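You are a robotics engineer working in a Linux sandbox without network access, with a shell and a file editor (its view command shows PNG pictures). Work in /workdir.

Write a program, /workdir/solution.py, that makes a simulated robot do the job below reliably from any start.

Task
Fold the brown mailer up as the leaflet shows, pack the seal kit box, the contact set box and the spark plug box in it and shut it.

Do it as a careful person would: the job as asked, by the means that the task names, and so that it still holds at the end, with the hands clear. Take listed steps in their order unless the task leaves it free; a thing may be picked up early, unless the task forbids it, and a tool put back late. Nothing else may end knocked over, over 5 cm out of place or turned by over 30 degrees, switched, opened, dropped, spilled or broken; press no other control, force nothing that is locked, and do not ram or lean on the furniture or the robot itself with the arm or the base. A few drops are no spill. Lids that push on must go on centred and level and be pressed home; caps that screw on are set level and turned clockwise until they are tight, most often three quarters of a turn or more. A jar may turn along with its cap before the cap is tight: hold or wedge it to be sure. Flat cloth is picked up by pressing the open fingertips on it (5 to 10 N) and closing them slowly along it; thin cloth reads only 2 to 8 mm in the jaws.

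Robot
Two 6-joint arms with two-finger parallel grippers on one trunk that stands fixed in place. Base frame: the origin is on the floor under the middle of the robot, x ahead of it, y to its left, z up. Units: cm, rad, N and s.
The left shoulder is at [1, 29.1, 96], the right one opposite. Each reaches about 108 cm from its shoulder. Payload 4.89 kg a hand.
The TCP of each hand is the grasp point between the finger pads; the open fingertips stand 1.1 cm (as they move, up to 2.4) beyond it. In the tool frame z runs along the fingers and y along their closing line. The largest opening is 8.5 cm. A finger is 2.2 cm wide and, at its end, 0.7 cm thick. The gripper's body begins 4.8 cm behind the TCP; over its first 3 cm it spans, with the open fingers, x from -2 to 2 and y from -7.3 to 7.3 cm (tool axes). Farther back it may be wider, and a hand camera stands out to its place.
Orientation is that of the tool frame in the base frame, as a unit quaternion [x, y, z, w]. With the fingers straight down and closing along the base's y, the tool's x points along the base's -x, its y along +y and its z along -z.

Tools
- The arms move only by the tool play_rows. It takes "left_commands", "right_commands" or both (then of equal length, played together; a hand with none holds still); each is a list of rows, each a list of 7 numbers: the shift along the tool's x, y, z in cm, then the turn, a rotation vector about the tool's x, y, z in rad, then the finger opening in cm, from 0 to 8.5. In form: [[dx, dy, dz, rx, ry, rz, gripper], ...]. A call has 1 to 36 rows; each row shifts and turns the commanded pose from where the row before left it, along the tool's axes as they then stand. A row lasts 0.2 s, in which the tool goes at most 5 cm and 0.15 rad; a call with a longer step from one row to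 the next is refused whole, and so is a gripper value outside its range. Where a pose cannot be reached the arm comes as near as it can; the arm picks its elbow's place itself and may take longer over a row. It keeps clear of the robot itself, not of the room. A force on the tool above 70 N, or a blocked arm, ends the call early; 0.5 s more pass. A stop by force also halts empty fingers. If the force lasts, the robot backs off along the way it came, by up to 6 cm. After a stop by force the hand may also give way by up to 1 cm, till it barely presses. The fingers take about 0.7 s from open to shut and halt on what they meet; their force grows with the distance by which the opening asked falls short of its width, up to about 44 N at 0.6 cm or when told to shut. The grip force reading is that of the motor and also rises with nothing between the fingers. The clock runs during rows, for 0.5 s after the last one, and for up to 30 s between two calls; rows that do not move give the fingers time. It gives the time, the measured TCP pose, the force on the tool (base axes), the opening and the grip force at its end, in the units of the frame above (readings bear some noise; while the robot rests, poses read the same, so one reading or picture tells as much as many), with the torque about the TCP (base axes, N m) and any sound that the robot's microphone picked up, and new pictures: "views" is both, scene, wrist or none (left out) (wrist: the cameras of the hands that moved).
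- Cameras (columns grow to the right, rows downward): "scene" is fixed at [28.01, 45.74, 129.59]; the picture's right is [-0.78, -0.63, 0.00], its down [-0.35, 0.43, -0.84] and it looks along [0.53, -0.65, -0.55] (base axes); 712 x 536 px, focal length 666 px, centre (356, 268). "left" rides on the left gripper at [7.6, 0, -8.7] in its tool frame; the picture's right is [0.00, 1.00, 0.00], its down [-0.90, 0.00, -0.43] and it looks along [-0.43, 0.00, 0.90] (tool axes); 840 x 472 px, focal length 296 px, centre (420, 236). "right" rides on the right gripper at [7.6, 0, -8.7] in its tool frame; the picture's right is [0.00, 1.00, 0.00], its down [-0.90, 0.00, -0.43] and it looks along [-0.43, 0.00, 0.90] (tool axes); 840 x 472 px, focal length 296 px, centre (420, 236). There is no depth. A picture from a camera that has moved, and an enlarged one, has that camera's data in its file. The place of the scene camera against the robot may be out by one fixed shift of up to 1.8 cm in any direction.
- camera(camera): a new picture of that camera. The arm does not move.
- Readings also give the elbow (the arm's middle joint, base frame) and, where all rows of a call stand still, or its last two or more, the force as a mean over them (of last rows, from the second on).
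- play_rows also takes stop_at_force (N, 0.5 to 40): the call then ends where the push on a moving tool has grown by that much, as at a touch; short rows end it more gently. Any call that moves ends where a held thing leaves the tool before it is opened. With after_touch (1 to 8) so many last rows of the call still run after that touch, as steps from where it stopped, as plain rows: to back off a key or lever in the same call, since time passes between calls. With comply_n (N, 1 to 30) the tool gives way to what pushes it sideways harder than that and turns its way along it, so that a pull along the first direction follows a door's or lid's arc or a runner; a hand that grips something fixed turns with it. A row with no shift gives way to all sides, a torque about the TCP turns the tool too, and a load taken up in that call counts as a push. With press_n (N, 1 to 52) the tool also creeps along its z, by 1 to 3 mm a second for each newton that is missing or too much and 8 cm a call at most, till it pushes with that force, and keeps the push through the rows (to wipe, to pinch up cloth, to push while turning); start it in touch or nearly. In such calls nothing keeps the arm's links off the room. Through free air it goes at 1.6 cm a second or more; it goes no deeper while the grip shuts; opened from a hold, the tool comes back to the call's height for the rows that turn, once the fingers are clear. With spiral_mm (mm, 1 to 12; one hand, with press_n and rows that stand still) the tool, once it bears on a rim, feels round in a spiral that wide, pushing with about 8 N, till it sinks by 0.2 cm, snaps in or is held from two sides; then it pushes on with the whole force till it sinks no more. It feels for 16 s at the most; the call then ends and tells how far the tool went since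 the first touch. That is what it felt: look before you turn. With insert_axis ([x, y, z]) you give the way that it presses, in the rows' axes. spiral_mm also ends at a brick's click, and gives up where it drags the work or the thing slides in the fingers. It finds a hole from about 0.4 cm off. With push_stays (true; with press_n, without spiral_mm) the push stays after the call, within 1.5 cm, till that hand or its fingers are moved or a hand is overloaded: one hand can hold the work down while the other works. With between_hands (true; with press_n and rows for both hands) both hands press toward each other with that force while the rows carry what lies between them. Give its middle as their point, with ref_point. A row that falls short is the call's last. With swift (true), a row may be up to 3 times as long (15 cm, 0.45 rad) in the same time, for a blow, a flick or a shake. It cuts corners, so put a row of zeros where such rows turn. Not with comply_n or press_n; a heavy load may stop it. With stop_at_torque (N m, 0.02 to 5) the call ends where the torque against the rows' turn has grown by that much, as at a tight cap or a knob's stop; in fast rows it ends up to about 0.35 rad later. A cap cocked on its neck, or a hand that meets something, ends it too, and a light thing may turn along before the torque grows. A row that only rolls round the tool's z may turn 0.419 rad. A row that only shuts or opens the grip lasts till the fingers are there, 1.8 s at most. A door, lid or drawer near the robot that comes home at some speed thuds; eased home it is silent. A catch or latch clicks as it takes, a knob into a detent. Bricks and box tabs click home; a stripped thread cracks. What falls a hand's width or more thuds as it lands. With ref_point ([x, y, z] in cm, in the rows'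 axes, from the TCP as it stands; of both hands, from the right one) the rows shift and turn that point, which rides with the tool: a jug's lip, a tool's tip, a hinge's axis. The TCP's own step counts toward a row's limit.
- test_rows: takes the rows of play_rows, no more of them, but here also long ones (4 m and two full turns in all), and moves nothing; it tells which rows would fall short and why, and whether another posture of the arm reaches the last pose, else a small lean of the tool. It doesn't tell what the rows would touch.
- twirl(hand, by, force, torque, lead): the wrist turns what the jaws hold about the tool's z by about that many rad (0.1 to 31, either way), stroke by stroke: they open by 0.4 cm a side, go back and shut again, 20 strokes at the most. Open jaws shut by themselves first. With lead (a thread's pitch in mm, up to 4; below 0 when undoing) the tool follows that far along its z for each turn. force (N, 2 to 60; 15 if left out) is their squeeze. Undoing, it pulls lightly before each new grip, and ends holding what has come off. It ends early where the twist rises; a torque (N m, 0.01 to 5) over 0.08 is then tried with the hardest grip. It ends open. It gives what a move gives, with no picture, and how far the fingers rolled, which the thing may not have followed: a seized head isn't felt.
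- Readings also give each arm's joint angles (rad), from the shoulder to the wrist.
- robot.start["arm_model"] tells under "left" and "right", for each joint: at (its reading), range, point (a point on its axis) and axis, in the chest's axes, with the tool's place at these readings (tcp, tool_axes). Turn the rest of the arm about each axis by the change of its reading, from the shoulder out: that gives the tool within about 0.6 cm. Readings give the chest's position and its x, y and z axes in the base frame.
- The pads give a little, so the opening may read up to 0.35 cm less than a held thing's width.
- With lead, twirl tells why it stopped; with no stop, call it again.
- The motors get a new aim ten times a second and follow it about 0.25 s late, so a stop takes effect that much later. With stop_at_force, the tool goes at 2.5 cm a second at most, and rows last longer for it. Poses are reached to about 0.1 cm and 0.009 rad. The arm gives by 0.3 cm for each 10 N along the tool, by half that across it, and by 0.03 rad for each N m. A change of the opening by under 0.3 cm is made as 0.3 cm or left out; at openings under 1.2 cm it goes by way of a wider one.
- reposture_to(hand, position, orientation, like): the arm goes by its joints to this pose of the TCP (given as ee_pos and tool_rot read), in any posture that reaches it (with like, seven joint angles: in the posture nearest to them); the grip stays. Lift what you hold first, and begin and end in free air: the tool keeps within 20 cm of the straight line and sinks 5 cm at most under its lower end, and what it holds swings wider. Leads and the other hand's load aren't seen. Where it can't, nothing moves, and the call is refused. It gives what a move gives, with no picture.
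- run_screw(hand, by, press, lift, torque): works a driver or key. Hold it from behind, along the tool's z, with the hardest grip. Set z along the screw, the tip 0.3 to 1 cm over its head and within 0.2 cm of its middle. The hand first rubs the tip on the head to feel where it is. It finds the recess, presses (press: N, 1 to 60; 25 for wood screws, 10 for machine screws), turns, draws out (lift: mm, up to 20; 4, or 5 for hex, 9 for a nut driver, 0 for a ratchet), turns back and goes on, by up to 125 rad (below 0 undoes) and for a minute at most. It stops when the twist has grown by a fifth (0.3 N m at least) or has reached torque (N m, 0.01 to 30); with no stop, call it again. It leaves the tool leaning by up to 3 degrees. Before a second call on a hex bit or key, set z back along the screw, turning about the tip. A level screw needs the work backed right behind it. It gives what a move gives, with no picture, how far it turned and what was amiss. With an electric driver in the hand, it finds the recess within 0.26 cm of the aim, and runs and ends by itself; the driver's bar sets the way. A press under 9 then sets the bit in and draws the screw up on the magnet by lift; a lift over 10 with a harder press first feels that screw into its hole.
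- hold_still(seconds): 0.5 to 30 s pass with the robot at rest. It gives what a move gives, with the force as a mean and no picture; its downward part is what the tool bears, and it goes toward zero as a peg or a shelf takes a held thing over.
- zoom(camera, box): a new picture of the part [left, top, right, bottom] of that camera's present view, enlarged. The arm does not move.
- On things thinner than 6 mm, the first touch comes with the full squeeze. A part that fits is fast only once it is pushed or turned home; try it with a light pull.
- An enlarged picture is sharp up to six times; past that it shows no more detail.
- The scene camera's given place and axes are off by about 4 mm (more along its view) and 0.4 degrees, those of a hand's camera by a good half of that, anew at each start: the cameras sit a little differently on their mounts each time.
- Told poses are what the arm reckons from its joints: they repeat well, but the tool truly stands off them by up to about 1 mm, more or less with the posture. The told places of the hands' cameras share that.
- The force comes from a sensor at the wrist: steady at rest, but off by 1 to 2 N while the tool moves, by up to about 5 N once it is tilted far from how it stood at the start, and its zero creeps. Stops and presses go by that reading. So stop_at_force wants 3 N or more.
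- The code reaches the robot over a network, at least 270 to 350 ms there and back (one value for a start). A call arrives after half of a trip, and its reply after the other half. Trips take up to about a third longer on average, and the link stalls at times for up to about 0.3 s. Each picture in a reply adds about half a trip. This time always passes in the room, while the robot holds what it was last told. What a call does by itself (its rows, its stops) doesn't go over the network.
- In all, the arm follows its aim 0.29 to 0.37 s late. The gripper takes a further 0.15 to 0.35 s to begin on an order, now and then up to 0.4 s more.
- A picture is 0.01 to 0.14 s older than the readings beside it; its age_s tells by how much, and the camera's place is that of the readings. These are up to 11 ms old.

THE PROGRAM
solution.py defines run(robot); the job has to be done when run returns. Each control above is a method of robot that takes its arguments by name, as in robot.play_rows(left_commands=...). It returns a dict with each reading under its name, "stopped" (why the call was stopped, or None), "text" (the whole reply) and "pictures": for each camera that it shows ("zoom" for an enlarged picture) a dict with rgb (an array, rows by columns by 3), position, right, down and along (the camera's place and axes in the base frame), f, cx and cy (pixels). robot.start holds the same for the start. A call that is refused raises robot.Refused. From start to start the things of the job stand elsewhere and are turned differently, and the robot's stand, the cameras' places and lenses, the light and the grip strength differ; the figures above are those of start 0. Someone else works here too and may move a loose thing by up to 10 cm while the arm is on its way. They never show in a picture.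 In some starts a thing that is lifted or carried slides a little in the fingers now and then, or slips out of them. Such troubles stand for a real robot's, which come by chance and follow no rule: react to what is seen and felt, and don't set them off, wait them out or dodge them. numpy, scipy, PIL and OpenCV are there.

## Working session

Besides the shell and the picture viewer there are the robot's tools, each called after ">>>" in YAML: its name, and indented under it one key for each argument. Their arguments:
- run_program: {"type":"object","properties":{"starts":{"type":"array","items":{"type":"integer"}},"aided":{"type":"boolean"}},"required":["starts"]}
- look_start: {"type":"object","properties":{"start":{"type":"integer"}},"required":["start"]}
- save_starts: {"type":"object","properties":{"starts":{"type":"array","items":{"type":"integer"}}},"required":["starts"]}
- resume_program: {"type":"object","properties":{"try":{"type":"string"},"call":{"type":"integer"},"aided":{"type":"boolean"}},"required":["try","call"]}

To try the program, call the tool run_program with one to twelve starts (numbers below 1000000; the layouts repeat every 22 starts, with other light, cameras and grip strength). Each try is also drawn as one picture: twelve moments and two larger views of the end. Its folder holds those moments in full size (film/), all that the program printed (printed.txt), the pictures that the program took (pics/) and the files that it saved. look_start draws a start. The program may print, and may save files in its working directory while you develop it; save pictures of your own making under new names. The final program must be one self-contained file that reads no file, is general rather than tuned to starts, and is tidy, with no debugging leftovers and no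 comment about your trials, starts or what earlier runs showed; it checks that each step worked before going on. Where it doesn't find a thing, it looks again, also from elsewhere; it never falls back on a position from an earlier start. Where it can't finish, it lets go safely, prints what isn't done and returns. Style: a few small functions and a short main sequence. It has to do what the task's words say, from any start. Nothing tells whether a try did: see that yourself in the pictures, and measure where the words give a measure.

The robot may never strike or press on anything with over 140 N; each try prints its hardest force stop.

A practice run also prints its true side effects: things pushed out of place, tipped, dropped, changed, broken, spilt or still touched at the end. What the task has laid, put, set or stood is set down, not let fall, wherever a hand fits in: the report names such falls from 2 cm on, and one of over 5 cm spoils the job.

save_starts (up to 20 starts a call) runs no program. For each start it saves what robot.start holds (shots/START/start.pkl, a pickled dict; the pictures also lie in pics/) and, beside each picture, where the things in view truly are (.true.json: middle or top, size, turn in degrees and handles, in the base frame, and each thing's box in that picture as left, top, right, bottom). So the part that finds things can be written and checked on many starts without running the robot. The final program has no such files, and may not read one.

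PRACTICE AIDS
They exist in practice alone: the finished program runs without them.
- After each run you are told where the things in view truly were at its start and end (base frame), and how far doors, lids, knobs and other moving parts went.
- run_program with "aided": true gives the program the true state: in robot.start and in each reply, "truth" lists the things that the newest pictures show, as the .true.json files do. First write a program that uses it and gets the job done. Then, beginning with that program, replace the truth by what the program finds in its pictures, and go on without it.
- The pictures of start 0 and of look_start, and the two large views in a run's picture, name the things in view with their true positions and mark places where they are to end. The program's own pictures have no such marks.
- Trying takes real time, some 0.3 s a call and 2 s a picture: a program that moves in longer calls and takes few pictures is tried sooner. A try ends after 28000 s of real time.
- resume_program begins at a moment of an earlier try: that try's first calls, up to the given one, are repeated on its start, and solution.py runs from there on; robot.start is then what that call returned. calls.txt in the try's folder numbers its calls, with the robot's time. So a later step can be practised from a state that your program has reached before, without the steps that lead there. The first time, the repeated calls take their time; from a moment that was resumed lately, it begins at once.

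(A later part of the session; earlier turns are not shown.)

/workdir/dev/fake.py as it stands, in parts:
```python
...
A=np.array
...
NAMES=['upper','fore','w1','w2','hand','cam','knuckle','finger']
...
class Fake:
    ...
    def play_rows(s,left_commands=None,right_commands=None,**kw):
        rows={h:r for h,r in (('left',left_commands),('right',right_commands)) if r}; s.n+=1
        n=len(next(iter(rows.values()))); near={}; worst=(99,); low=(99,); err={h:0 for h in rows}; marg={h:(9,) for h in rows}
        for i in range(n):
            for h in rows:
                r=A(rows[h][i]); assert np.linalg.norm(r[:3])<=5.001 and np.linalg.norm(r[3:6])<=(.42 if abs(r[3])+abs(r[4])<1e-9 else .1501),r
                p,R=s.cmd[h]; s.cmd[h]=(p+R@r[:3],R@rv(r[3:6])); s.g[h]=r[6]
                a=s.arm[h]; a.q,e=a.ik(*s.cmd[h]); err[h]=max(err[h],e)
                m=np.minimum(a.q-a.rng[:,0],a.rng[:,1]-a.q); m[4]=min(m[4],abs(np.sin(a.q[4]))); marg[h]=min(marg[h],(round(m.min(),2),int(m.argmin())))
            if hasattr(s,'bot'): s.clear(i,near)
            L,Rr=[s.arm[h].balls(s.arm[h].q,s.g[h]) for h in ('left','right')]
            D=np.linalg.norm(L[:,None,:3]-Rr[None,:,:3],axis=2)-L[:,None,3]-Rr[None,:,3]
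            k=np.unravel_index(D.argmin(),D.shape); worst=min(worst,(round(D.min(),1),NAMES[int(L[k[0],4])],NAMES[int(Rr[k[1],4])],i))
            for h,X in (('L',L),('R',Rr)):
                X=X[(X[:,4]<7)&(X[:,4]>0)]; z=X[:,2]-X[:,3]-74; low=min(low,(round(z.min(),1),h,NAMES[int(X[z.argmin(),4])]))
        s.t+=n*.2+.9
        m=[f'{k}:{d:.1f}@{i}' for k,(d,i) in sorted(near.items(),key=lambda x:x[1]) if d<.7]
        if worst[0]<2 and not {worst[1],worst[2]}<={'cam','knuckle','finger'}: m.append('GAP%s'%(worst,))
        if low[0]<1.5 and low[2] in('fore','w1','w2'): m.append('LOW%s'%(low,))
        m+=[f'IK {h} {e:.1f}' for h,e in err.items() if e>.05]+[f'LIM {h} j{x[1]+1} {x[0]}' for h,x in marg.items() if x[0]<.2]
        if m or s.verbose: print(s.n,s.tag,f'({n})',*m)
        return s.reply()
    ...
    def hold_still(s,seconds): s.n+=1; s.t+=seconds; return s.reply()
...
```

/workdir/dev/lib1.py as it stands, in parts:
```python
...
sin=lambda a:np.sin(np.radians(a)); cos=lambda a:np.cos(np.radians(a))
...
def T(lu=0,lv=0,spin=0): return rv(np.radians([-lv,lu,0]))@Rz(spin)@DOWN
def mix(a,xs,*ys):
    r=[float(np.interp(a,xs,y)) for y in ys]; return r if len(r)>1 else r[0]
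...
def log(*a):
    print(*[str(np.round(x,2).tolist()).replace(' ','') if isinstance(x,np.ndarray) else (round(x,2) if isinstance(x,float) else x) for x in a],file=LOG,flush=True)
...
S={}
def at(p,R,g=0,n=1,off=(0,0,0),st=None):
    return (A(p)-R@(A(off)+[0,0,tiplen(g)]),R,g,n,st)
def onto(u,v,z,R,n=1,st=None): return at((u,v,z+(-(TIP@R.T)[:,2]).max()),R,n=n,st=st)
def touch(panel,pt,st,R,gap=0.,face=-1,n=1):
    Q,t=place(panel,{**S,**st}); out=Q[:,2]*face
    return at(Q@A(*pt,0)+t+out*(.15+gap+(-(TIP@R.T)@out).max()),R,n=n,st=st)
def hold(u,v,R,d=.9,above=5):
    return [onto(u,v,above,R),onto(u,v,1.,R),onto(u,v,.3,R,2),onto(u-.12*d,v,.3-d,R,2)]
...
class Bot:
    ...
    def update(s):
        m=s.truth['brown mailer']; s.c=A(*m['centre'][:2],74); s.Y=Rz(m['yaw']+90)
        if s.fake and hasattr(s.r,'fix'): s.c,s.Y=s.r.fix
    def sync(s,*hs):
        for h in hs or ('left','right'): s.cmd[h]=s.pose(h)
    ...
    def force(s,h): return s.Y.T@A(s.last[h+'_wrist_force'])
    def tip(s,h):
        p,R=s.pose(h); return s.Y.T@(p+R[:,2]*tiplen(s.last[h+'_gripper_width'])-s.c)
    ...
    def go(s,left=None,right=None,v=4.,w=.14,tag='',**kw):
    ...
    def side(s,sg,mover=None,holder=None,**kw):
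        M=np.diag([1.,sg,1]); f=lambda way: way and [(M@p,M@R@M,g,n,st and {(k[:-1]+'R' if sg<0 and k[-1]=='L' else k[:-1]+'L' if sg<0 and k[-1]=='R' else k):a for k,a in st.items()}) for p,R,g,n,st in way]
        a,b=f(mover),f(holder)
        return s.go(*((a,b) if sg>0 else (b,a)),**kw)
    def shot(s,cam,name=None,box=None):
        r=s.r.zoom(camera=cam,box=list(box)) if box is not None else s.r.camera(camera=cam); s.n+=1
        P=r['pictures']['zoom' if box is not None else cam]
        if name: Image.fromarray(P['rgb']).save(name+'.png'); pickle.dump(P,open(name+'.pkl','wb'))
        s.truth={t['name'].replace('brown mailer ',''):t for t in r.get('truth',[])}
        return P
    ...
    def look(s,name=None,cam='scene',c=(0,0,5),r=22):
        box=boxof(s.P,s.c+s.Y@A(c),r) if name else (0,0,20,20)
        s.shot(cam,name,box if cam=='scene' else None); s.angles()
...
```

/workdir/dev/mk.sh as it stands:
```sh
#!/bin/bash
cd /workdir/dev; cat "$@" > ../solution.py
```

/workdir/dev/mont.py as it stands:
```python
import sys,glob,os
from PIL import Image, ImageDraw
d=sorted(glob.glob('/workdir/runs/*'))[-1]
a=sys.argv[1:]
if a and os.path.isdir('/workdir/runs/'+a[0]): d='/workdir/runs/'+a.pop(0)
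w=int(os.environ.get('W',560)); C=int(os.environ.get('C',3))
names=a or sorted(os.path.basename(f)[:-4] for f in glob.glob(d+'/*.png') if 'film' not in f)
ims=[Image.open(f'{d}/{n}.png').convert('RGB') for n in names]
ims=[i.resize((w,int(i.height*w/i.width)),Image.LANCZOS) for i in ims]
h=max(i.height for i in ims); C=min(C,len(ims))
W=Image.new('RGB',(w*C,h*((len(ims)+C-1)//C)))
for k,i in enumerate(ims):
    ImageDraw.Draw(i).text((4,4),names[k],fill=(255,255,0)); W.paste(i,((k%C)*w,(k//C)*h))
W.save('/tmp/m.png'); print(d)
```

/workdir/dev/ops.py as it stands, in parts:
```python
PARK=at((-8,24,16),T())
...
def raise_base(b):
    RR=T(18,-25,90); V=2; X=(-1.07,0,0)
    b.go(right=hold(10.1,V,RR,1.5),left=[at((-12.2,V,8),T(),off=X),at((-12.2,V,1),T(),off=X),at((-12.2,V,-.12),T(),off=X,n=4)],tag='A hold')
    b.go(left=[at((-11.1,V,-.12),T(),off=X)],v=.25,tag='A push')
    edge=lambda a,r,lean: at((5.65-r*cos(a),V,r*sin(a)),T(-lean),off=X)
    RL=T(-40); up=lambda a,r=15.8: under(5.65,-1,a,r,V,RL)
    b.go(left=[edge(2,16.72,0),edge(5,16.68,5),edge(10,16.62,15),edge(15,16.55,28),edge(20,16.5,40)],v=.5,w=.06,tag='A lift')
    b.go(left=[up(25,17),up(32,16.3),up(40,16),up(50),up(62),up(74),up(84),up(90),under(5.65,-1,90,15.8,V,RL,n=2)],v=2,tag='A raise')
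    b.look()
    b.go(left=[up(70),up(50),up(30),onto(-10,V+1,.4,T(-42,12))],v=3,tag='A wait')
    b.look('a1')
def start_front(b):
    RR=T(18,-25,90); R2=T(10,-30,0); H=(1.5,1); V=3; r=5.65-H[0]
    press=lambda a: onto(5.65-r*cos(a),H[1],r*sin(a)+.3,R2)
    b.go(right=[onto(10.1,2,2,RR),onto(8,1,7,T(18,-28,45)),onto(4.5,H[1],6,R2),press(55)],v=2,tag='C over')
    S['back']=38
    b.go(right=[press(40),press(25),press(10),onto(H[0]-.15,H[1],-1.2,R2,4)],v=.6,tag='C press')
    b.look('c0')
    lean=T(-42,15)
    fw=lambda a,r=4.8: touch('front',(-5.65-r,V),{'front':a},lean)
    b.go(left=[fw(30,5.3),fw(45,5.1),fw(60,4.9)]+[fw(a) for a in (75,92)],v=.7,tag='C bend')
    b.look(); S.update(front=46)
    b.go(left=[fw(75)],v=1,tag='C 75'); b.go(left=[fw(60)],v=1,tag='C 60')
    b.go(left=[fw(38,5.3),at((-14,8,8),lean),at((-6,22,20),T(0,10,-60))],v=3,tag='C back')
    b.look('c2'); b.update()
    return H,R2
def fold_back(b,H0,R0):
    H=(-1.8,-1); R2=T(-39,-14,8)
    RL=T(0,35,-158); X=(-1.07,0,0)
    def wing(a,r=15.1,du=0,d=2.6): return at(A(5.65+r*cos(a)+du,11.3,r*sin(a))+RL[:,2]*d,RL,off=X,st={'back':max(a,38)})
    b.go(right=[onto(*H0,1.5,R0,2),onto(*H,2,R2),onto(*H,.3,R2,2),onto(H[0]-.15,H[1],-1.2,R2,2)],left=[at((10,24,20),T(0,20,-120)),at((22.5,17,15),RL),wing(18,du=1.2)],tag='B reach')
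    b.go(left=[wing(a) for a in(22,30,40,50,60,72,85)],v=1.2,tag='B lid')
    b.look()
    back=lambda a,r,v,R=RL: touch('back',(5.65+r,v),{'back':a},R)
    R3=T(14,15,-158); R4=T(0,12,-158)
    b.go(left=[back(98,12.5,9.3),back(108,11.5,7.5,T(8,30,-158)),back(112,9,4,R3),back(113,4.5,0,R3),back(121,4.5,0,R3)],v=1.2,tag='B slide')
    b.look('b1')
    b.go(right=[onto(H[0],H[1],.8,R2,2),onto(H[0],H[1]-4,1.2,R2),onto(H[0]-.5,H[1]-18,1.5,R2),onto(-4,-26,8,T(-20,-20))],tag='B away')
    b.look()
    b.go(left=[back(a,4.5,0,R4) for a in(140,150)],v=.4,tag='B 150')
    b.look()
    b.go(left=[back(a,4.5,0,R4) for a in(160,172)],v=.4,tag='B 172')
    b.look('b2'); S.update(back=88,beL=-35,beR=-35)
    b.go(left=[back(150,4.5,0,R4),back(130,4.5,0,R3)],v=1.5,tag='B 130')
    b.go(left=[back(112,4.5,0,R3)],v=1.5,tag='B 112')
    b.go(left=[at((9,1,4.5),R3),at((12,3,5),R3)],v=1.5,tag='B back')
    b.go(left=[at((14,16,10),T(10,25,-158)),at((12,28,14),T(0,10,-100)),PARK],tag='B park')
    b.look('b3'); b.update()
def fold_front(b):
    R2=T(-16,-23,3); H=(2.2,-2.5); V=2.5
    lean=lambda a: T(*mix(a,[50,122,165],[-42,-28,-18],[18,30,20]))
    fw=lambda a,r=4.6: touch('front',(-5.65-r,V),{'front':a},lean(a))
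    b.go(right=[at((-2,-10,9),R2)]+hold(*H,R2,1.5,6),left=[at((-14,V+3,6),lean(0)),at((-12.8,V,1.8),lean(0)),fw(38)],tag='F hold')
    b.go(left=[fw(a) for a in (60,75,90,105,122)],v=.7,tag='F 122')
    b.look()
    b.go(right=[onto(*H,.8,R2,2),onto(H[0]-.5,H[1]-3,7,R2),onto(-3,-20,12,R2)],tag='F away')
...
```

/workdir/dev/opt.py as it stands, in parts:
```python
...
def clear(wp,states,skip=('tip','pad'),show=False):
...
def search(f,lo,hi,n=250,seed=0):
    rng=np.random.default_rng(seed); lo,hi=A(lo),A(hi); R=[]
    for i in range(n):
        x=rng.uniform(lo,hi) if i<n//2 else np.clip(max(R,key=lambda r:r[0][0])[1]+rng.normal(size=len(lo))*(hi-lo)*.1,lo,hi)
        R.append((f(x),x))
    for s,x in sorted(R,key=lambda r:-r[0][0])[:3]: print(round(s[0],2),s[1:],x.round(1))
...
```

View /tmp/m.png

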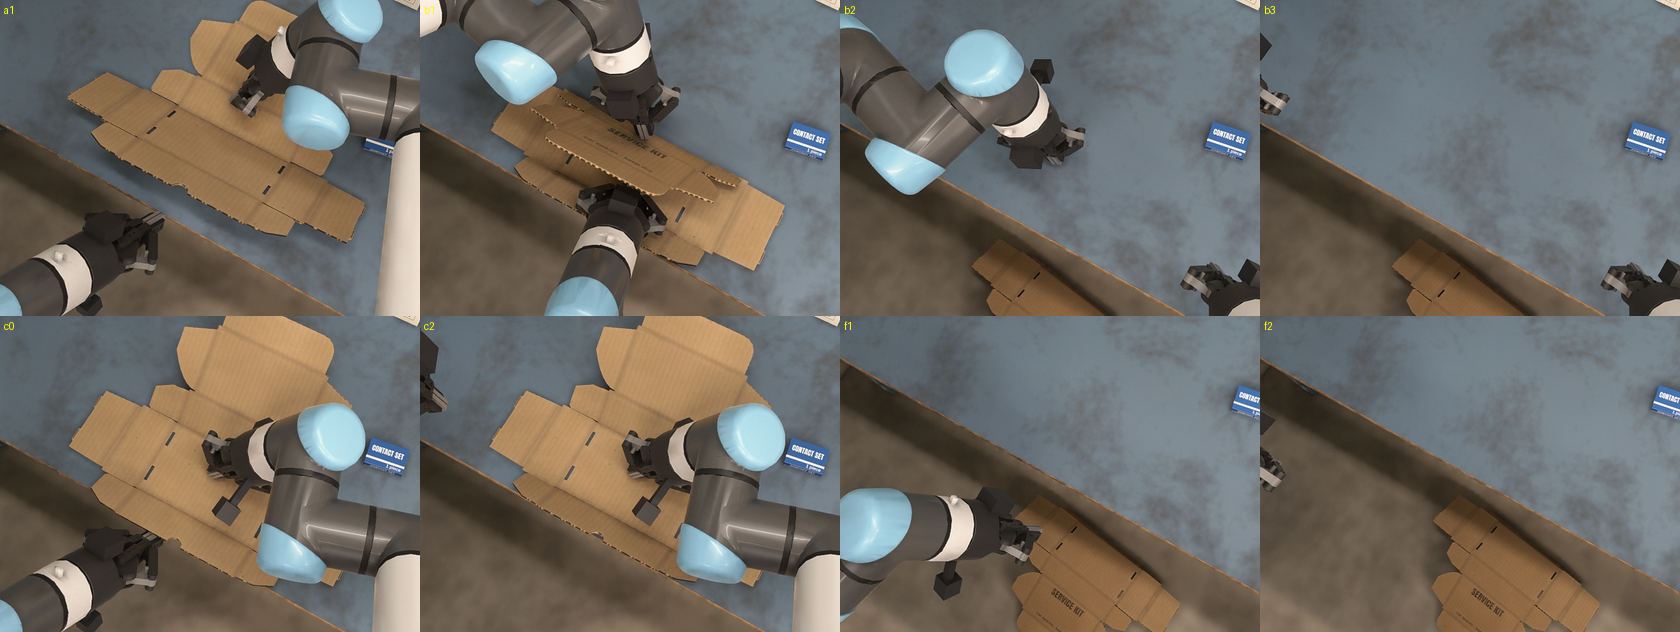

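```bash
cd /workdir/dev
cat > /tmp/o.py <<'E'
exec(open('/workdir/dev/opt.py').read())
for F in (dict(front=86,feL=-33,feR=-33),dict(front=30)):
    sts=[dict(F,back=a,beR=-e) for a,e in((115,0),(130,25),(142,42))]
    search(lambda x:clear(onto(x[0],x[1],.3,T(*x[2:])),sts),(-4.5,-8.6,-50,-65,-110),(0,-7.5,15,-15,110),400)
    print()
E
time python3 /tmp/o.py
```

```text
0.7 ('link', 'wingR') [  -3.8   -8.6    1.1  -62.2 -110. ]
0.69 ('link', 'topR') [  -3.6   -8.6    5.5  -64.5 -110. ]
0.64 ('link', 'wingR') [  -3.3   -8.6    3.5  -64.2 -110. ]

0.72 ('link', 'front') [ -4.3  -8.3 -38.3 -27.5  21. ]
0.72 ('link', 'front') [ -4.3  -8.3 -34.1 -33.3  29. ]
0.67 ('link', 'front') [ -4.4  -8.2 -38.  -27.1  21.8]

real	0m49.638s
user	0m48.991s
sys	0m0.191s
```

```bash
cd /workdir/dev; python3 - <<'E'
s=open('ops.py').read()
s=s[:s.index('def fold_back')]+'''def fold_back(b,H0,R0):
    H=(-2.4,-3.5); R2=T(-36,-24,10); V=1.5
    RL=T(0,35,-158); X=(-1.07,0,0)
    def wing(a,r=15.1,du=0,d=2.6): return at(A(5.65+r*cos(a)+du,11.3,r*sin(a))+RL[:,2]*d,RL,off=X,st={'back':max(a,38)})
    b.go(right=[onto(*H0,1.5,R0,2),onto(*H,2,R2),onto(*H,.3,R2,2),onto(H[0]-.15,H[1],-1.2,R2,2)],left=[at((10,24,20),T(0,20,-120)),at((22.5,17,15),RL),wing(18,du=1.2)],tag='B reach')
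    back=lambda a,r,v,R=RL: touch('back',(5.65+r,v),{'back':a,'lid':float(np.interp(a,[124,172],[0,-52]))},R)
    R3=T(14,18,-158); R4=T(8,20,-158)
    b.go(left=[wing(a) for a in(22,30,40,50,60,72,85)]+[back(98,12.5,9.3),back(108,11.5,7.5,T(8,30,-158)),back(112,9,4,R3),back(113,4.5,V,R3),back(121,4.5,V,R3)],v=1.2,tag='B lid')
    b.go(left=[back(a,4.5,V,R4) for a in(135,150)],v=.5,tag='B 150')
    b.look()
    b.go(left=[back(a,4.5,V,R4) for a in(160,172)],v=.4,tag='B 172')
    b.look('b2'); S.update(back=88,beL=-35,beR=-35,lid=-22)
    R5=T(18,18,-158)
    b.go(left=[back(150,4.5,V,R4),back(130,4.5,V,R3),at((7,V,4.8),R5),at((14,3,5),R5)],v=1.5,tag='B back')
    b.go(left=[at((15,18,8),T(10,25,-158)),at((12,28,14),T(0,10,-100)),PARK],tag='B park')
    b.look('b3'); b.update()
    return H,R2
def fold_front(b,H0,R0):
    R2=T(-8,-30,0); H=(2.6,-1.5); V=3
    lean=lambda a: T(*mix(a,[50,122,165],[-42,-30,-22],[18,24,24]))
    fw=lambda a,r=4.6: touch('front',(-5.65-r,V),{'front':a},lean(a))
    b.go(right=[onto(*H0,1.5,R0,2),onto(*H,2,R2),onto(*H,.3,R2,2),onto(H[0]-.15,H[1],-1.3,R2,2)],left=[at((-14,V+3,6),lean(0)),at((-12.8,V,1.8),lean(0)),fw(38)],tag='F hold')
    b.go(left=[fw(a) for a in (60,75,90,105,120,135,150)],v=.7,tag='F 150')
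    b.go(left=[fw(a) for a in (160,172)],v=.5,tag='F fold')
    b.look('f1'); S.update(front=86,feL=-35,feR=-35)
    b.go(left=[fw(a) for a in (150,130,110,90,70)]+[at((-13,8,10),lean(70)),PARK],v=2,tag='F back')
    b.look('f2'); b.update()
    return H,R2
'''
s=s.replace("""    b.go(left=[fw(75)],v=1,tag='C 75'); b.go(left=[fw(60)],v=1,tag='C 60')
    b.go(left=[fw(38,5.3)""","    b.go(left=[fw(65),fw(38,5.3)").replace("(75,92)","(75,85)").replace("front=46","front=43").replace("    b.look('a1')\n","").replace("    b.look('c0')\n","").replace("b.look('c2')","b.look()")
open('ops.py','w').write(s)
E
cat > e7.py <<'E'
def main(b):
    raise_base(b); fold_front(b,*fold_back(b,*start_front(b)))
E
./mk.sh lib1.py ops.py e7.py; python3 fake.py 45;  X=70.4 Y=0 python3 fake.py 45 | grep -E 'IK|LIM|GAP' | cut -c1-200;X=62 Y=0 python3 fake.py 45 | grep -E 'IK|LIM|GAP' | cut -c1-200
```

```text
15 B lid (35) Lpad-wingL:-0.1@9 Llink-wingL:-0.0@5 Llink-lid:0.7@26
16 B 150 (6) Rbox-tuck:-0.1@4 Rbox-lid:-0.1@5 Rbox-wingR:0.0@3 Rbody-tuck:0.7@5 Rbody-lid:0.7@5
18 B 172 (6) Rbox-tuck:-0.1@1 Rbody-wingR:-0.1@5 Rbody-tuck:-0.1@5 Rbody-lid:-0.0@5 Rbox-lid:0.0@1 Rbox-wingR:0.4@0 Rlink-lid:0.4@5 Rlink-wingR:0.5@5
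20 B back (12) Lbox-tuck:-0.1@8 Llink-lid:-0.1@5 Llink-wingL:-0.1@8 Lbody-lid:-0.1@6 Lbox-lid:-0.1@5 Lbody-tuck:-0.1@5 Lpad-lid:-0.1@6 Rbox-tuck:-0.1@1 Rbox-lid:-0.1@1 Lbody-wingL:-0.1@6 Rbody-tuck:-0.0@0 Rbox-wingR:0.0@2 Llink-tuck:0.1@6 Rbody-lid:0.3@0 Rbody-wingR:0.4@0 Lpad-back:0.6@6
23 F hold (11) Lpad-front:0.6@8
24 F 150 (21) Rlink-front:0.6@20 Lpad-front:0.7@0
25 F fold (4) Rlink-front:0.6@0
27 F back (19) Rlink-front:0.6@0
t 71.30000000000001 calls 28
20 B back (12) Llink-lid:-0.1@5 Llink-wingL:-0.1@7 Lbox-tuck:-0.1@5 Lbody-lid:-0.1@8 Lbox-lid:-0.1@5 Lbody-tuck:-0.1@5 Rbox-tuck:-0.1@1 Lpad-lid:-0.1@6 Rbox-lid:-0.1@1 Lbody-wingL:-0.1@6 Rbody-tuck:-0
```

```bash
cd /workdir/dev; python3 - <<'E'
s=open('ops.py').read()
s=s.replace("at((7,V,4.8),R5),at((14,3,5),R5)]","at((7,V,4.8),R3),at((13,6,4),T(8,35,-158))]").replace("at((15,18,8),T(10,25,-158))","at((15,18,6),T(8,35,-158))").replace("    R5=T(18,18,-158)\n","")
open('ops.py','w').write(s)
E
./mk.sh lib1.py ops.py e7.py;  X=70.4 Y=0 python3 fake.py 45 | grep -E 'IK|LIM|GAP' | grep -oE '^.{12}|(IK|LIM|GAP).*'
```

```text
21 B park (2
LIM left j6 0.18
```

>>> run_program:
  starts: [45]
  aided: true

```text
start 45: the program ran to its end; ended at 82 s after 28 calls; force stops 0; side effects: pk box is still touched; picture: runs/017_start45/film.png
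truly, at the start (base frame, cm): brown mailer middle [66.4, 4.2, 74.1], turned -89.0 degrees; seal kit box middle [85.7, -33.1, 74.9], turned 91.0 degrees; brown mailer inside top [66.8, 4.2, 74.3], turned -89.0 degrees; contact set box middle [81.7, -16.3, 74.9], turned -81.0 degrees; spark plug box middle [91.9, 34.4, 75.1], turned -142.0 degrees; brown mailer right inner wall middle [66.7, -14.9, 74.1], turned to 0.0 degrees (shut 90.0, open 0.0); brown mailer right wall top middle [66.6, -11.8, 74.1], turned to 0.0 degrees (shut 90.0, open 0.0); brown mailer left inner wall middle [66.1, 23.4, 74.1], turned to 0.0 degrees (shut 90.0, open 0.0); brown mailer right front ear middle [58.1, -7.9, 74.1], turned to -0.0 degrees (shut 90.0, open 0.0); brown mailer right outer wall middle [66.6, -8.5, 74.1], turned to -0.0 degrees (shut 90.0, open 0.0); brown mailer left wall top middle [66.1, 20.2, 74.1], turned to 0.0 degrees (shut 90.0, open 0.0); brown mailer left outer wall middle [66.2, 17.0, 74.1], turned to -0.0 degrees (shut 90.0, open 0.0); brown mailer left back ear middle [74.6, 16.3, 74.1], turned to 0.0 degrees (shut 90.0, open 0.0); brown mailer right back ear middle [75.0, -7.6, 74.1], turned to 0.0 degrees (shut 90.0, open 0.0); brown mailer left front ear middle [57.8, 16.1, 74.1], turned to -0.0 degrees (shut 90.0, open 0.0); brown mailer left lid wing middle [83.2, 15.3, 74.1], turned to 0.0 degrees (shut 90.0, open 0.0)
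truly, at the end (base frame, cm): brown mailer middle [66.3, 4.3, 74.1], turned -89.0 degrees; seal kit box middle [85.7, -33.1, 74.9], turned 91.0 degrees; brown mailer inside top [66.7, 4.3, 74.3], turned -89.0 degrees; contact set box middle [81.7, -16.3, 74.9], turned -81.0 degrees; spark plug box middle [91.9, 34.4, 75.1], turned -142.0 degrees; brown mailer back wall middle [72.3, 4.3, 77.0], turned to 83.1 degrees (shut 90.0, open 0.0); brown mailer front wall middle [60.4, 4.2, 77.0], turned to 86.3 degrees (shut 90.0, open 0.0); brown mailer right back ear middle [73.8, -7.2, 76.7], turned to -34.3 degrees (shut 90.0, open 0.0); brown mailer right outer wall middle [66.5, -8.5, 74.2], turned to 0.0 degrees (shut 90.0, open 0.0); brown mailer lid middle [74.8, 4.4, 84.9], turned to -16.9 degrees (shut 90.0, open 0.0); brown mailer right front ear middle [59.1, -7.3, 76.8], turned to -36.4 degrees (shut 90.0, open 0.0); brown mailer right lid wing middle [75.0, -6.4, 85.0], turned to -0.0 degrees (shut 90.0, open 0.0); brown mailer right wall top middle [66.5, -11.7, 74.2], turned to -0.0 degrees (shut 90.0, open 0.0); brown mailer left back ear middle [73.5, 15.9, 76.7], turned to -34.3 degrees (shut 90.0, open 0.0); brown mailer left outer wall middle [66.1, 17.0, 74.2], turned to 0.0 degrees (shut 90.0, open 0.0); brown mailer right inner wall middle [66.6, -14.9, 74.2], turned to -0.0 degrees (shut 90.0, open 0.0)
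truly, parts that move: brown mailer right inner wall turns from 90 (shut) to 0 (open) degrees: 0 at the start, 0 to 0 on the way, -0 at the end; brown mailer right wall top turns from 90 (shut) to 0 (open) degrees: 0 at the start, 0 to 0 on the way, -0 at the end; brown mailer left inner wall turns from 90 (shut) to 0 (open) degrees: 0 at the start, 0 to 0 on the way, 0 at the end; brown mailer right front ear turns from 90 (shut) to 0 (open) degrees: -0 at the start, -73.6 to -0 on the way, -36.4 at the end; brown mailer right outer wall turns from 90 (shut) to 0 (open) degrees: -0 at the start, -0 to 0.8 on the way, 0 at the end; brown mailer left wall top turns from 90 (shut) to 0 (open) degrees: 0 at the start, 0 to 0 on the way, -0 at the end; brown mailer left outer wall turns from 90 (shut) to 0 (open) degrees: -0 at the start, -0 to 0.9 on the way, 0 at the end; brown mailer left back ear turns from 90 (shut) to 0 (open) degrees: 0 at the start, -69.4 to 0.1 on the way, -34.3 at the end
```

```bash
cd /workdir/dev; tail -n +14 $(W=700 C=2 python3 mont.py)/log.txt
```

```text
14 B reach t 39.5 L [22.2,10.1,2.3] F[0,0,-1] R [-2.4,-3.5,1.0] F[-1,-2,25] 
15 B lid t 47.6 L [4.2,1.5,4.5] F[2,0,3] R F[-2,-2,25] 
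16 B 150 t 49.8 L [2.7,1.6,3.4] F[14,-1,8] R F[-3,-3,24] 
    back=140 beL=-12 beR=-12 front=43 lid=-17 wingL=1 ([66.3, 4.3, 74.1], 1.0, 0)
18 B 172 t 52.6 L [1.9,1.5,2.3] F[11,-1,18] R F[-3,-3,24] 
    back=159 beL=-69 beR=-69 front=43 lid=-44 wingL=1 ([66.3, 4.3, 74.1], 1.0, 0)
20 B back t 57.1 L [13.0,6.0,4.0] F[0,-1,0] R F[-2,-2,26] 
21 B park t 63.2 L [-8.0,24.0,16.1] F[1,0,0] R F[-3,-2,26] 
    back=83 beR=-34 front=43 lid=-17 ([66.3, 4.3, 74.1], 1.0, 0)
23 F hold t 67.3 L [-10.1,3.1,2.0] F[1,1,1] R [2.6,-1.5,0.4] F[0,-1,25] 
24 F 150 t 72.6 L [-2.2,3.1,3.2] F[-10,1,8] R F[1,-1,24] 
25 F fold t 74.5 L [-1.5,3.1,2.0] F[-10,0,12] R F[1,-1,24] 
    back=83 beL=-34 beR=-34 feL=-72 feR=-74 front=160 lid=-17 ([66.3, 4.3, 74.1], 1.0, 0)
27 F back t 81.1 L [-8.0,24.0,16.0] F[0,0,-1] R F[1,-1,25] 
    back=83 beL=-34 beR=-34 feR=-36 front=86 lid=-17 ([66.3, 4.3, 74.1], 1.0, 0)
```

View /tmp/m.png

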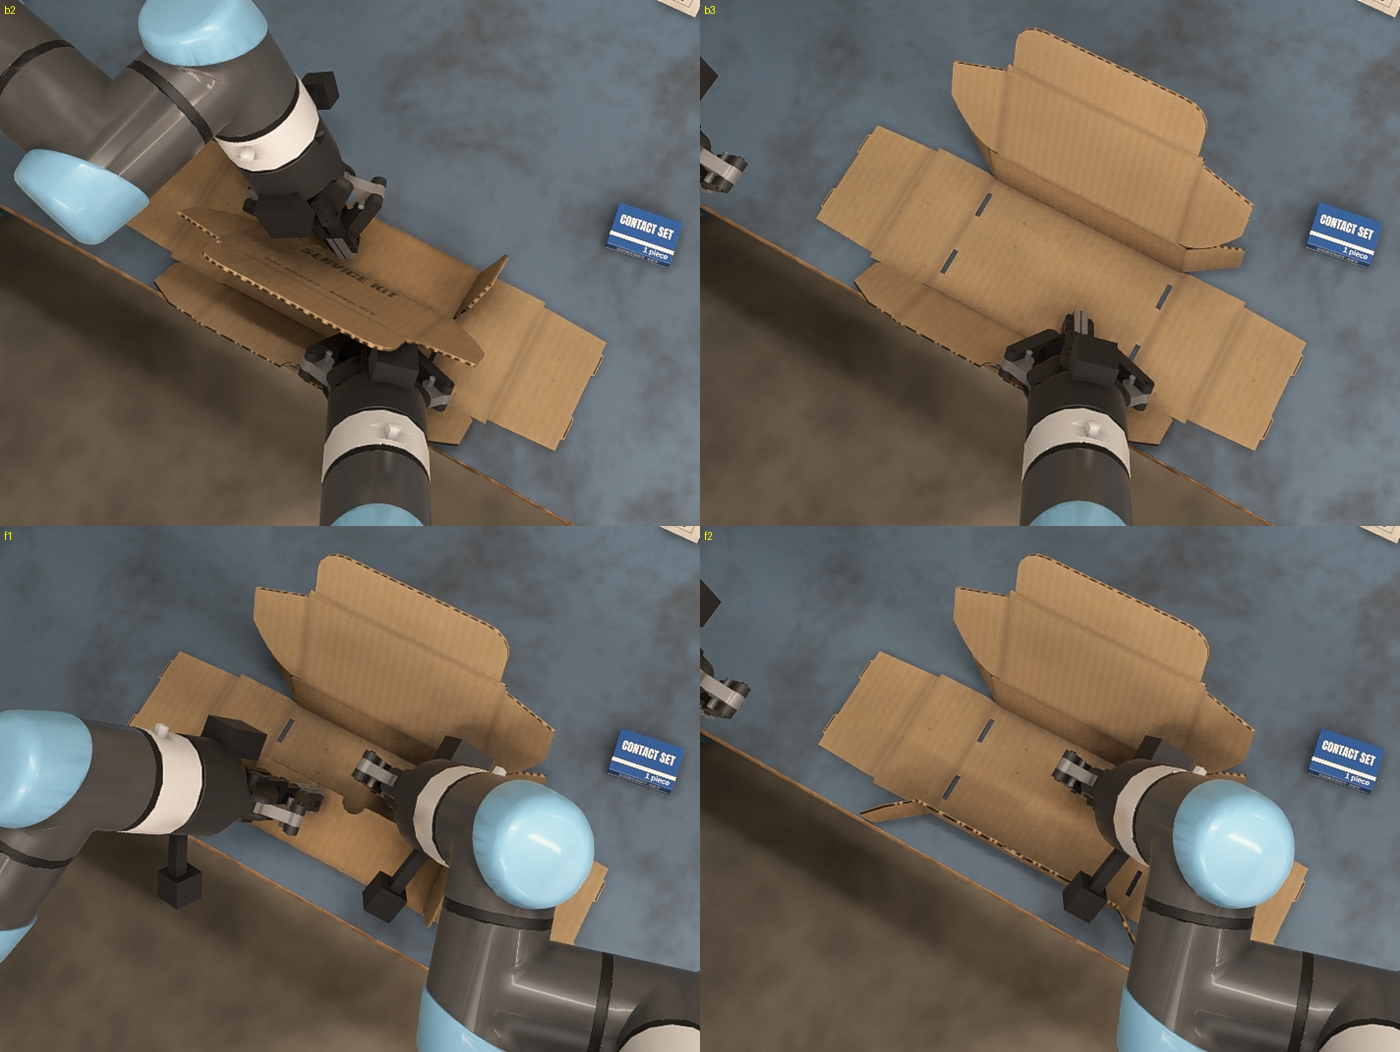

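```bash
cd /workdir/dev
cat >> lib1.py <<'E'
def sense(b):
    if b.fake: return
    b.look(); b.update(); S.update({NAMES[k]:t['now'] for k,t in b.truth.items() if 'now' in t})
def stages(b,fs,k,state):
    if b.fake:
        b.r.quiet=True
        for f in fs[:k]: f(b)
        b.r.quiet=False
    else:
        S.update(state)
        up={h:[(b.Y.T@(b.cmd[h][0]+[0,0,2.5]-b.c),b.Y.T@b.cmd[h][1],b.g[h],3,None)] for h in b.cmd if b.force(h)[2]>8}
        if up: b.go(**up); b.sync()
    for f in fs[k:]: f(b)
E
sed -i 's/if m or s.verbose: print/if (m or s.verbose) and not getattr(s,"quiet",0): print/' fake.py
cat > ops2.py <<'E'
def walls(b):
    raise_base(b); fold_front(b,*fold_back(b,*start_front(b)))
def mirror(st,s): return st if s>0 else {(k[:-1]+{'L':'R','R':'L'}[k[-1]] if k[-1] in 'LR' else k):a for k,a in st.items()}
def ears(b,s):
    RH=T(-5,-30); H=(0,-3.5)
    def ear(name,wall,sg,a,R,r=3.7,h=2.2,gap=0):
        w=S[wall]+mix(a,[-35,20,90,160],[0,5,0,-12])
        return touch(name,(sg*(5.65+h),9.5+r),{name:a,wall:w},R,gap=gap)
    Rb=lambda a: T(*mix(a,[-30,30,90,135,175],[0,-5,-15,-22,-22],[45,45,35,22,15],[0,0,0,0,0]))
    be=lambda a,**k: ear('beL','back',1,a,Rb(a),**k)
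    b.side(s,[at((2,28,12),Rb(0)),at((12,20,4),Rb(0)),be(-52,r=4.4,gap=.3)],[at((0,-4,10),RH)]+hold(*H,RH,1.2),tag='D reach')
    b.side(s,[be(-30,r=4.2)]+[be(a) for a in range(-10,171,15)],v=1.2,tag='D back')
    b.look('d%d'%s); S.update(mirror({'beL':92},s))
    Rf=lambda a: T(*mix(a,[-30,30,90,135,175],[-15,-10,0,8,12],[10,20,30,22,15],[0,0,0,0,0]))
    fe=lambda a,**k: ear('feL','front',-1,a,Rf(a),**k)
    b.side(s,[be(150),at((1,4.5,3),Rb(170)),at((0,5,9),Rb(170)),at((-10,12,9),Rf(-50)),fe(-55,r=4.2,gap=.3)],v=2.5,tag='D over')
    b.look()
    b.side(s,[fe(-30,r=4.2)]+[fe(a) for a in range(-10,171,15)],v=1.2,tag='D front')
    b.look(); S.update(mirror({'feL':92},s))
    b.side(s,[fe(150),at((-1,4.5,3),Rf(170)),at((-1,5,10),Rf(170)),PARK],v=3,tag='D park')
    b.side(s,None,[onto(*H,1.5,RH,2),at((0,-4,10),RH)],tag='D release')
    b.look('e%d'%s); b.update()
E
cat > e9.py <<'E'
def main(b):
    stages(b,[walls,lambda b:ears(b,1),lambda b:ears(b,-1)],1,dict(back=83,front=86,lid=-17,beL=-35,beR=-35,feL=-35,feR=-35))
E
sed -i 's/back=88,beL=-35,beR=-35,lid=-22/back=85,beL=-35,beR=-35,lid=-17/' ops.py
./mk.sh lib1.py ops.py ops2.py e9.py; python3 fake.py 45
```

```text
29 D reach (13) Llink-wingL:-0.1@12 Lpad-beL:0.5@12
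30 D back (19) Llink-wingL:0.1@0 Lpad-beL:0.5@0
32 D over (14) Lpad-beL:0.5@1 Lpad-feL:0.6@13
34 D front (17) Lpad-feL:0.5@0
36 D park (13) Lpad-feL:0.5@1
39 D reach (14) Llink-feL:-0.1@10 Rlink-wingR:-0.1@13 Llink-beL:-0.0@10 Rpad-beR:0.5@13
40 D back (19) Llink-feL:-0.1@0 Llink-beL:-0.1@15 Rlink-wingR:0.1@0 Rpad-beR:0.5@0
42 D over (14) Llink-feL:-0.1@0 Llink-beL:-0.1@1 Rpad-beR:0.5@1 Rpad-feR:0.6@13
44 D front (17) Llink-feL:-0.1@11 Llink-beL:-0.0@0 Rpad-feR:0.6@0
46 D park (13) Llink-feL:-0.1@2 Llink-beL:-0.0@0 Rpad-feR:0.5@1
47 D release (5) Llink-feL:-0.1@0 Llink-beL:-0.0@0
t 114.90000000000003 calls 48
```

```bash
cd /workdir/dev; sed -i 's/RH=T(-5,-30); H=(0,-3.5)/RH=T(-4,-22,90); H=(-.2,-3.3)/; s/\[0,-5,-15,-22,-22\],\[45,45,35,22,15\],\[0,0,0,0,0\]/[0,-5,-15,-22,-22],[48,45,35,22,15],[-10,0,0,0,0]/; s/be(-52,r=4.4,gap=.3)/be(-52,r=4.7,h=1.6,gap=.3)/; s/be(-30,r=4.2)\]/be(-30,r=4.4,h=1.8)]/' ops2.py
./mk.sh lib1.py ops.py ops2.py e9.py; python3 fake.py 45; cat ../runs/017_start45/calls.txt | tail -3 | cut -c1-200
```

```text
29 D reach (19) Llink-wingL:0.3@12 Lpad-beL:0.5@12 Rlink-front:0.6@18
30 D back (19) Lpad-beL:0.5@3 Rlink-front:0.6@0
32 D over (14) Lpad-beL:0.5@1 Rlink-front:0.6@0 Lpad-feL:0.6@13
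34 D front (17) Rlink-front:0.3@6 Lpad-feL:0.5@0
36 D park (13) Lpad-feL:0.5@1 Rlink-front:0.6@2
37 D release (5) Rlink-front:0.6@0
39 D reach (19) Rlink-wingR:0.3@18 Rpad-beR:0.5@18 Llink-front:0.6@18
40 D back (19) Rpad-beR:0.5@0 Llink-front:0.6@0
42 D over (14) Rpad-beR:0.5@1 Llink-front:0.6@0 Rpad-feR:0.6@13
44 D front (17) Llink-front:0.4@6 Rpad-feR:0.6@0
46 D park (13) Rpad-feR:0.5@1 Llink-front:0.6@2
47 D release (5) Llink-front:0.6@0
t 117.10000000000004 calls 48
26 74.9 s zoom
27 81.1 s play_rows
28 81.5 s zoom
```

```bash
cd /workdir/dev; sed -i 's/RH=T(-4,-22,90); H=(-.2,-3.3)/RH=T(0,-22,90); H=(0,-3.3)/' ops2.py; ./mk.sh lib1.py ops.py ops2.py e9.py
```

```text
(no output)
```

>>> resume_program:
  try: "017_start45"
  call: 28
  aided: true

```text
start 45: the program ran to its end; ended at 139 s after 22 calls; force stops 0; side effects: none; picture: runs/018_start45/film.png
truly, at the start (base frame, cm): brown mailer middle [66.4, 4.2, 74.1], turned -89.0 degrees; seal kit box middle [85.7, -33.1, 74.9], turned 91.0 degrees; brown mailer inside top [66.8, 4.2, 74.3], turned -89.0 degrees; contact set box middle [81.7, -16.3, 74.9], turned -81.0 degrees; spark plug box middle [91.9, 34.4, 75.1], turned -142.0 degrees; brown mailer right inner wall middle [66.7, -14.9, 74.1], turned to 0.0 degrees (shut 90.0, open 0.0); brown mailer right wall top middle [66.6, -11.8, 74.1], turned to 0.0 degrees (shut 90.0, open 0.0); brown mailer left inner wall middle [66.1, 23.4, 74.1], turned to 0.0 degrees (shut 90.0, open 0.0); brown mailer right front ear middle [58.1, -7.9, 74.1], turned to -0.0 degrees (shut 90.0, open 0.0); brown mailer right outer wall middle [66.6, -8.5, 74.1], turned to -0.0 degrees (shut 90.0, open 0.0); brown mailer left wall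 top middle [66.1, 20.2, 74.1], turned to 0.0 degrees (shut 90.0, open 0.0); brown mailer left outer wall middle [66.2, 17.0, 74.1], turned to -0.0 degrees (shut 90.0, open 0.0); brown mailer left back ear middle [74.6, 16.3, 74.1], turned to 0.0 degrees (shut 90.0, open 0.0); brown mailer right back ear middle [75.0, -7.6, 74.1], turned to 0.0 degrees (shut 90.0, open 0.0); brown mailer left front ear middle [57.8, 16.1, 74.1], turned to -0.0 degrees (shut 90.0, open 0.0); brown mailer left lid wing middle [83.2, 15.3, 74.1], turned to 0.0 degrees (shut 90.0, open 0.0)
truly, at the end (base frame, cm): brown mailer middle [66.3, 4.1, 74.1], turned -89.0 degrees; seal kit box middle [85.7, -33.1, 74.9], turned 91.0 degrees; brown mailer inside top [66.7, 4.1, 74.3], turned -89.0 degrees; contact set box middle [81.7, -16.3, 74.9], turned -81.0 degrees; spark plug box middle [91.9, 34.4, 75.1], turned -142.0 degrees; brown mailer left front ear middle [62.2, 13.4, 77.5], turned to 92.4 degrees (shut 90.0, open 0.0); brown mailer left back ear middle [70.6, 13.5, 77.7], turned to 93.6 degrees (shut 90.0, open 0.0); brown mailer front wall middle [59.9, 4.0, 76.9], turned to 75.0 degrees (shut 90.0, open 0.0); brown mailer back wall middle [73.1, 4.2, 76.8], turned to 67.3 degrees (shut 90.0, open 0.0); brown mailer lid middle [77.8, 4.3, 83.7], turned to -17.7 degrees (shut 90.0, open 0.0); brown mailer left lid wing middle [77.6, 15.1, 83.8], turned to 1.4 degrees (shut 90.0, open 0.0); brown mailer left outer wall middle [66.1, 16.8, 74.2], turned to 0.0 degrees (shut 90.0, open 0.0); brown mailer left wall top middle [66.0, 20.1, 74.2], turned to -0.0 degrees (shut 90.0, open 0.0); brown mailer right back ear middle [70.9, -5.2, 77.7], turned to 92.8 degrees (shut 90.0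, open 0.0); brown mailer right front ear middle [62.5, -5.4, 77.5], turned to 90.8 degrees (shut 90.0, open 0.0); brown mailer tuck flap middle [83.0, 4.3, 89.8], turned to -0.0 degrees (shut 90.0, open 0.0)
truly, parts that move: brown mailer right inner wall turns from 90 (shut) to 0 (open) degrees: 0 at the start, 0 to 0 on the way, -0 at the end; brown mailer right wall top turns from 90 (shut) to 0 (open) degrees: 0 at the start, 0 to 0 on the way, -0 at the end; brown mailer left inner wall turns from 90 (shut) to 0 (open) degrees: 0 at the start, 0 to 0 on the way, -0 at the end; brown mailer right front ear turns from 90 (shut) to 0 (open) degrees: -0 at the start, -73.6 to 170.5 on the way, 90.8 at the end; brown mailer right outer wall turns from 90 (shut) to 0 (open) degrees: -0 at the start, -0 to 0.8 on the way, 0 at the end; brown mailer left wall top turns from 90 (shut) to 0 (open) degrees: 0 at the start, 0 to 0 on the way, -0 at the end; brown mailer left outer wall turns from 90 (shut) to 0 (open) degrees: -0 at the start, -0 to 0.9 on the way, 0 at the end; brown mailer left back ear turns from 90 (shut) to 0 (open) degrees: 0 at the start, -69.4 to 172 on the way, 93.6 at the end
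```

```bash
cd /workdir/dev; cat $(W=700 C=2 python3 mont.py)/log.txt
```

```text
    back=83 beL=-34 beR=-34 feR=-36 front=86 lid=-17 ([66.3, 4.3, 74.1], 1.0, 0)
2  t 84.0 L F[0,0,0] R [2.5,-1.5,1.6] F[-1,1,-1] 
3 D reach t 88.9 L [10.5,11.1,1.3] F[0,0,0] R [0.0,-3.3,0.6] F[-3,-2,22] 
4 D back t 94.0 L [4.6,6.2,2.8] F[-7,6,2] R F[-3,-2,22] 
    back=80 beL=172 beR=-34 feL=-36 feR=-36 front=86 lid=-17 wingL=1 ([66.2, 4.1, 74.1], 1.0, 0)
6 D over t 98.7 L [-10.3,10.6,2.1] F[0,0,0] R F[-3,-1,23] 
    back=80 beL=94 beR=-34 feL=-36 feR=-36 front=86 lid=-17 ([66.2, 4.1, 74.1], 1.0, 0)
8 D front t 103.8 L [-4.5,6.2,2.9] F[4,2,-1] R F[-3,-2,23] 
    back=80 beL=94 beR=-34 feL=172 feR=-36 front=80 lid=-17 ([66.2, 4.1, 74.1], 1.0, 0)
10 D park t 108.1 L [-8.1,24.1,16.1] F[0,-1,0] R F[-3,-2,23] 
11 D release t 110.2 L F[0,0,0] R [-0.0,-4.0,10.0] F[1,0,-1] 
    back=80 beL=94 beR=-34 feL=92 feR=-36 front=80 lid=-17 ([66.3, 4.1, 74.2], 1.0, 0)
13 D reach t 115.9 L [-0.0,3.4,0.6] F[-4,1,24] R [10.6,-11.3,1.3] F[0,-5,0] 
14 D back t 122.0 L F[-3,1,24] R [4.9,-6.1,2.7] F[-1,0,0] 
    back=67 beL=94 beR=167 feL=92 front=80 lid=-18 wingR=-1 ([66.3, 4.1, 74.1], 1.0, 0)
16 D over t 126.6 L F[-3,1,24] R [-10.2,-10.5,2.0] F[0,-1,0] 
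    back=67 beL=94 feL=92 feR=-36 front=80 lid=-18 ([66.3, 4.1, 74.1], 1.0, 0)
18 D front t 131.6 L F[-3,1,24] R [-4.6,-6.0,2.7] F[2,0,0] 
    back=67 beL=94 beR=93 feL=92 feR=170 front=75 ([66.3, 4.1, 74.1], 1.0, 0)
20 D park t 135.8 L F[-3,1,23] R [-8.0,-24.0,15.9] F[1,-1,0] 
21 D release t 137.9 L [-0.0,4.1,10.1] F[1,-1,-1] R F[1,0,0] 
    back=67 beL=94 beR=93 feL=92 feR=91 front=75 lid=-18 wingL=1 ([66.3, 4.1, 74.1], 1.0, 0)
```

View /tmp/m.png

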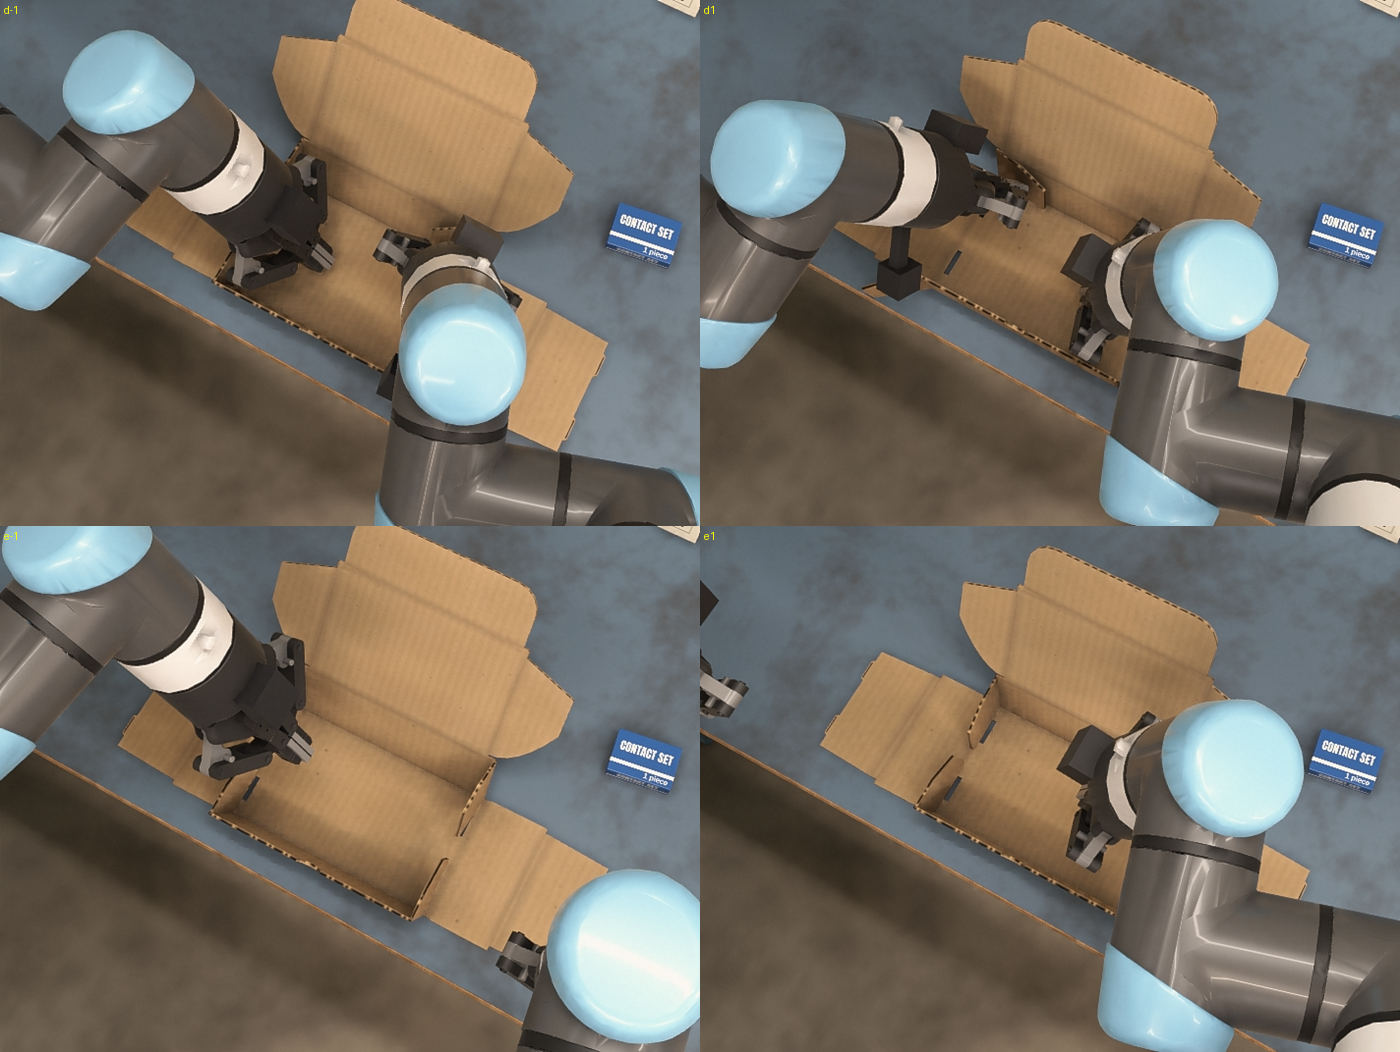

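```bash
cd /workdir/dev
cat > e10.py <<'E'
def main(b):
    if b.fake: b.r.quiet=True; walls(b); b.r.quiet=False
    R=T(0,15); V=6.5
    def probe(tag):
        b.last=b.r.hold_still(seconds=.5); F=b.force('left'); b.shot('scene',None,(0,0,20,20))
        log('>>',tag,'front',b.truth.get('front wall',{}).get('now'),'F',F.round(1),b.tip('left'))
    inn=lambda a: touch('front',(-5.65-4.2,V),{'front':a},R,face=1)
    b.go(left=[at((-2,V,10),R),inn(105)]); probe('free')
    for a in (82,76,95,68,95,55,95):
        b.go(left=[inn(a)],v=.6); probe('in %d'%a)
    R=T(-20,15)
    out=lambda a: touch('front',(-5.65-4.2,V),{'front':a},R)
    b.go(left=[at((-3,V,9),R),at((-13,V,9),R),at((-13,V,3),R)]); probe('free')
    for a in (80,90,100,85,60,115,100,60):
        b.go(left=[out(a)],v=.6); probe('out %d'%a)
E
./mk.sh lib1.py ops.py ops2.py e10.py; python3 fake.py 45 | cut -c1-150 | tail -20
```

```text
29  (7) Lpad-front:0.5@6
32  (4) Lpad-front:0.5@0
38  (3) Lpad-front:0.5@2
41  (4) Lpad-front:0.7@0
44  (4) Lpad-front:0.5@3
47  (6) Lpad-front:0.7@0
50  (6) Lpad-front:0.5@5
68  (4) Lpad-front:0.5@3
71  (8) Lpad-front:0.5@0
77  (6) Lpad-front:0.5@5
t 111.5 calls 79
```

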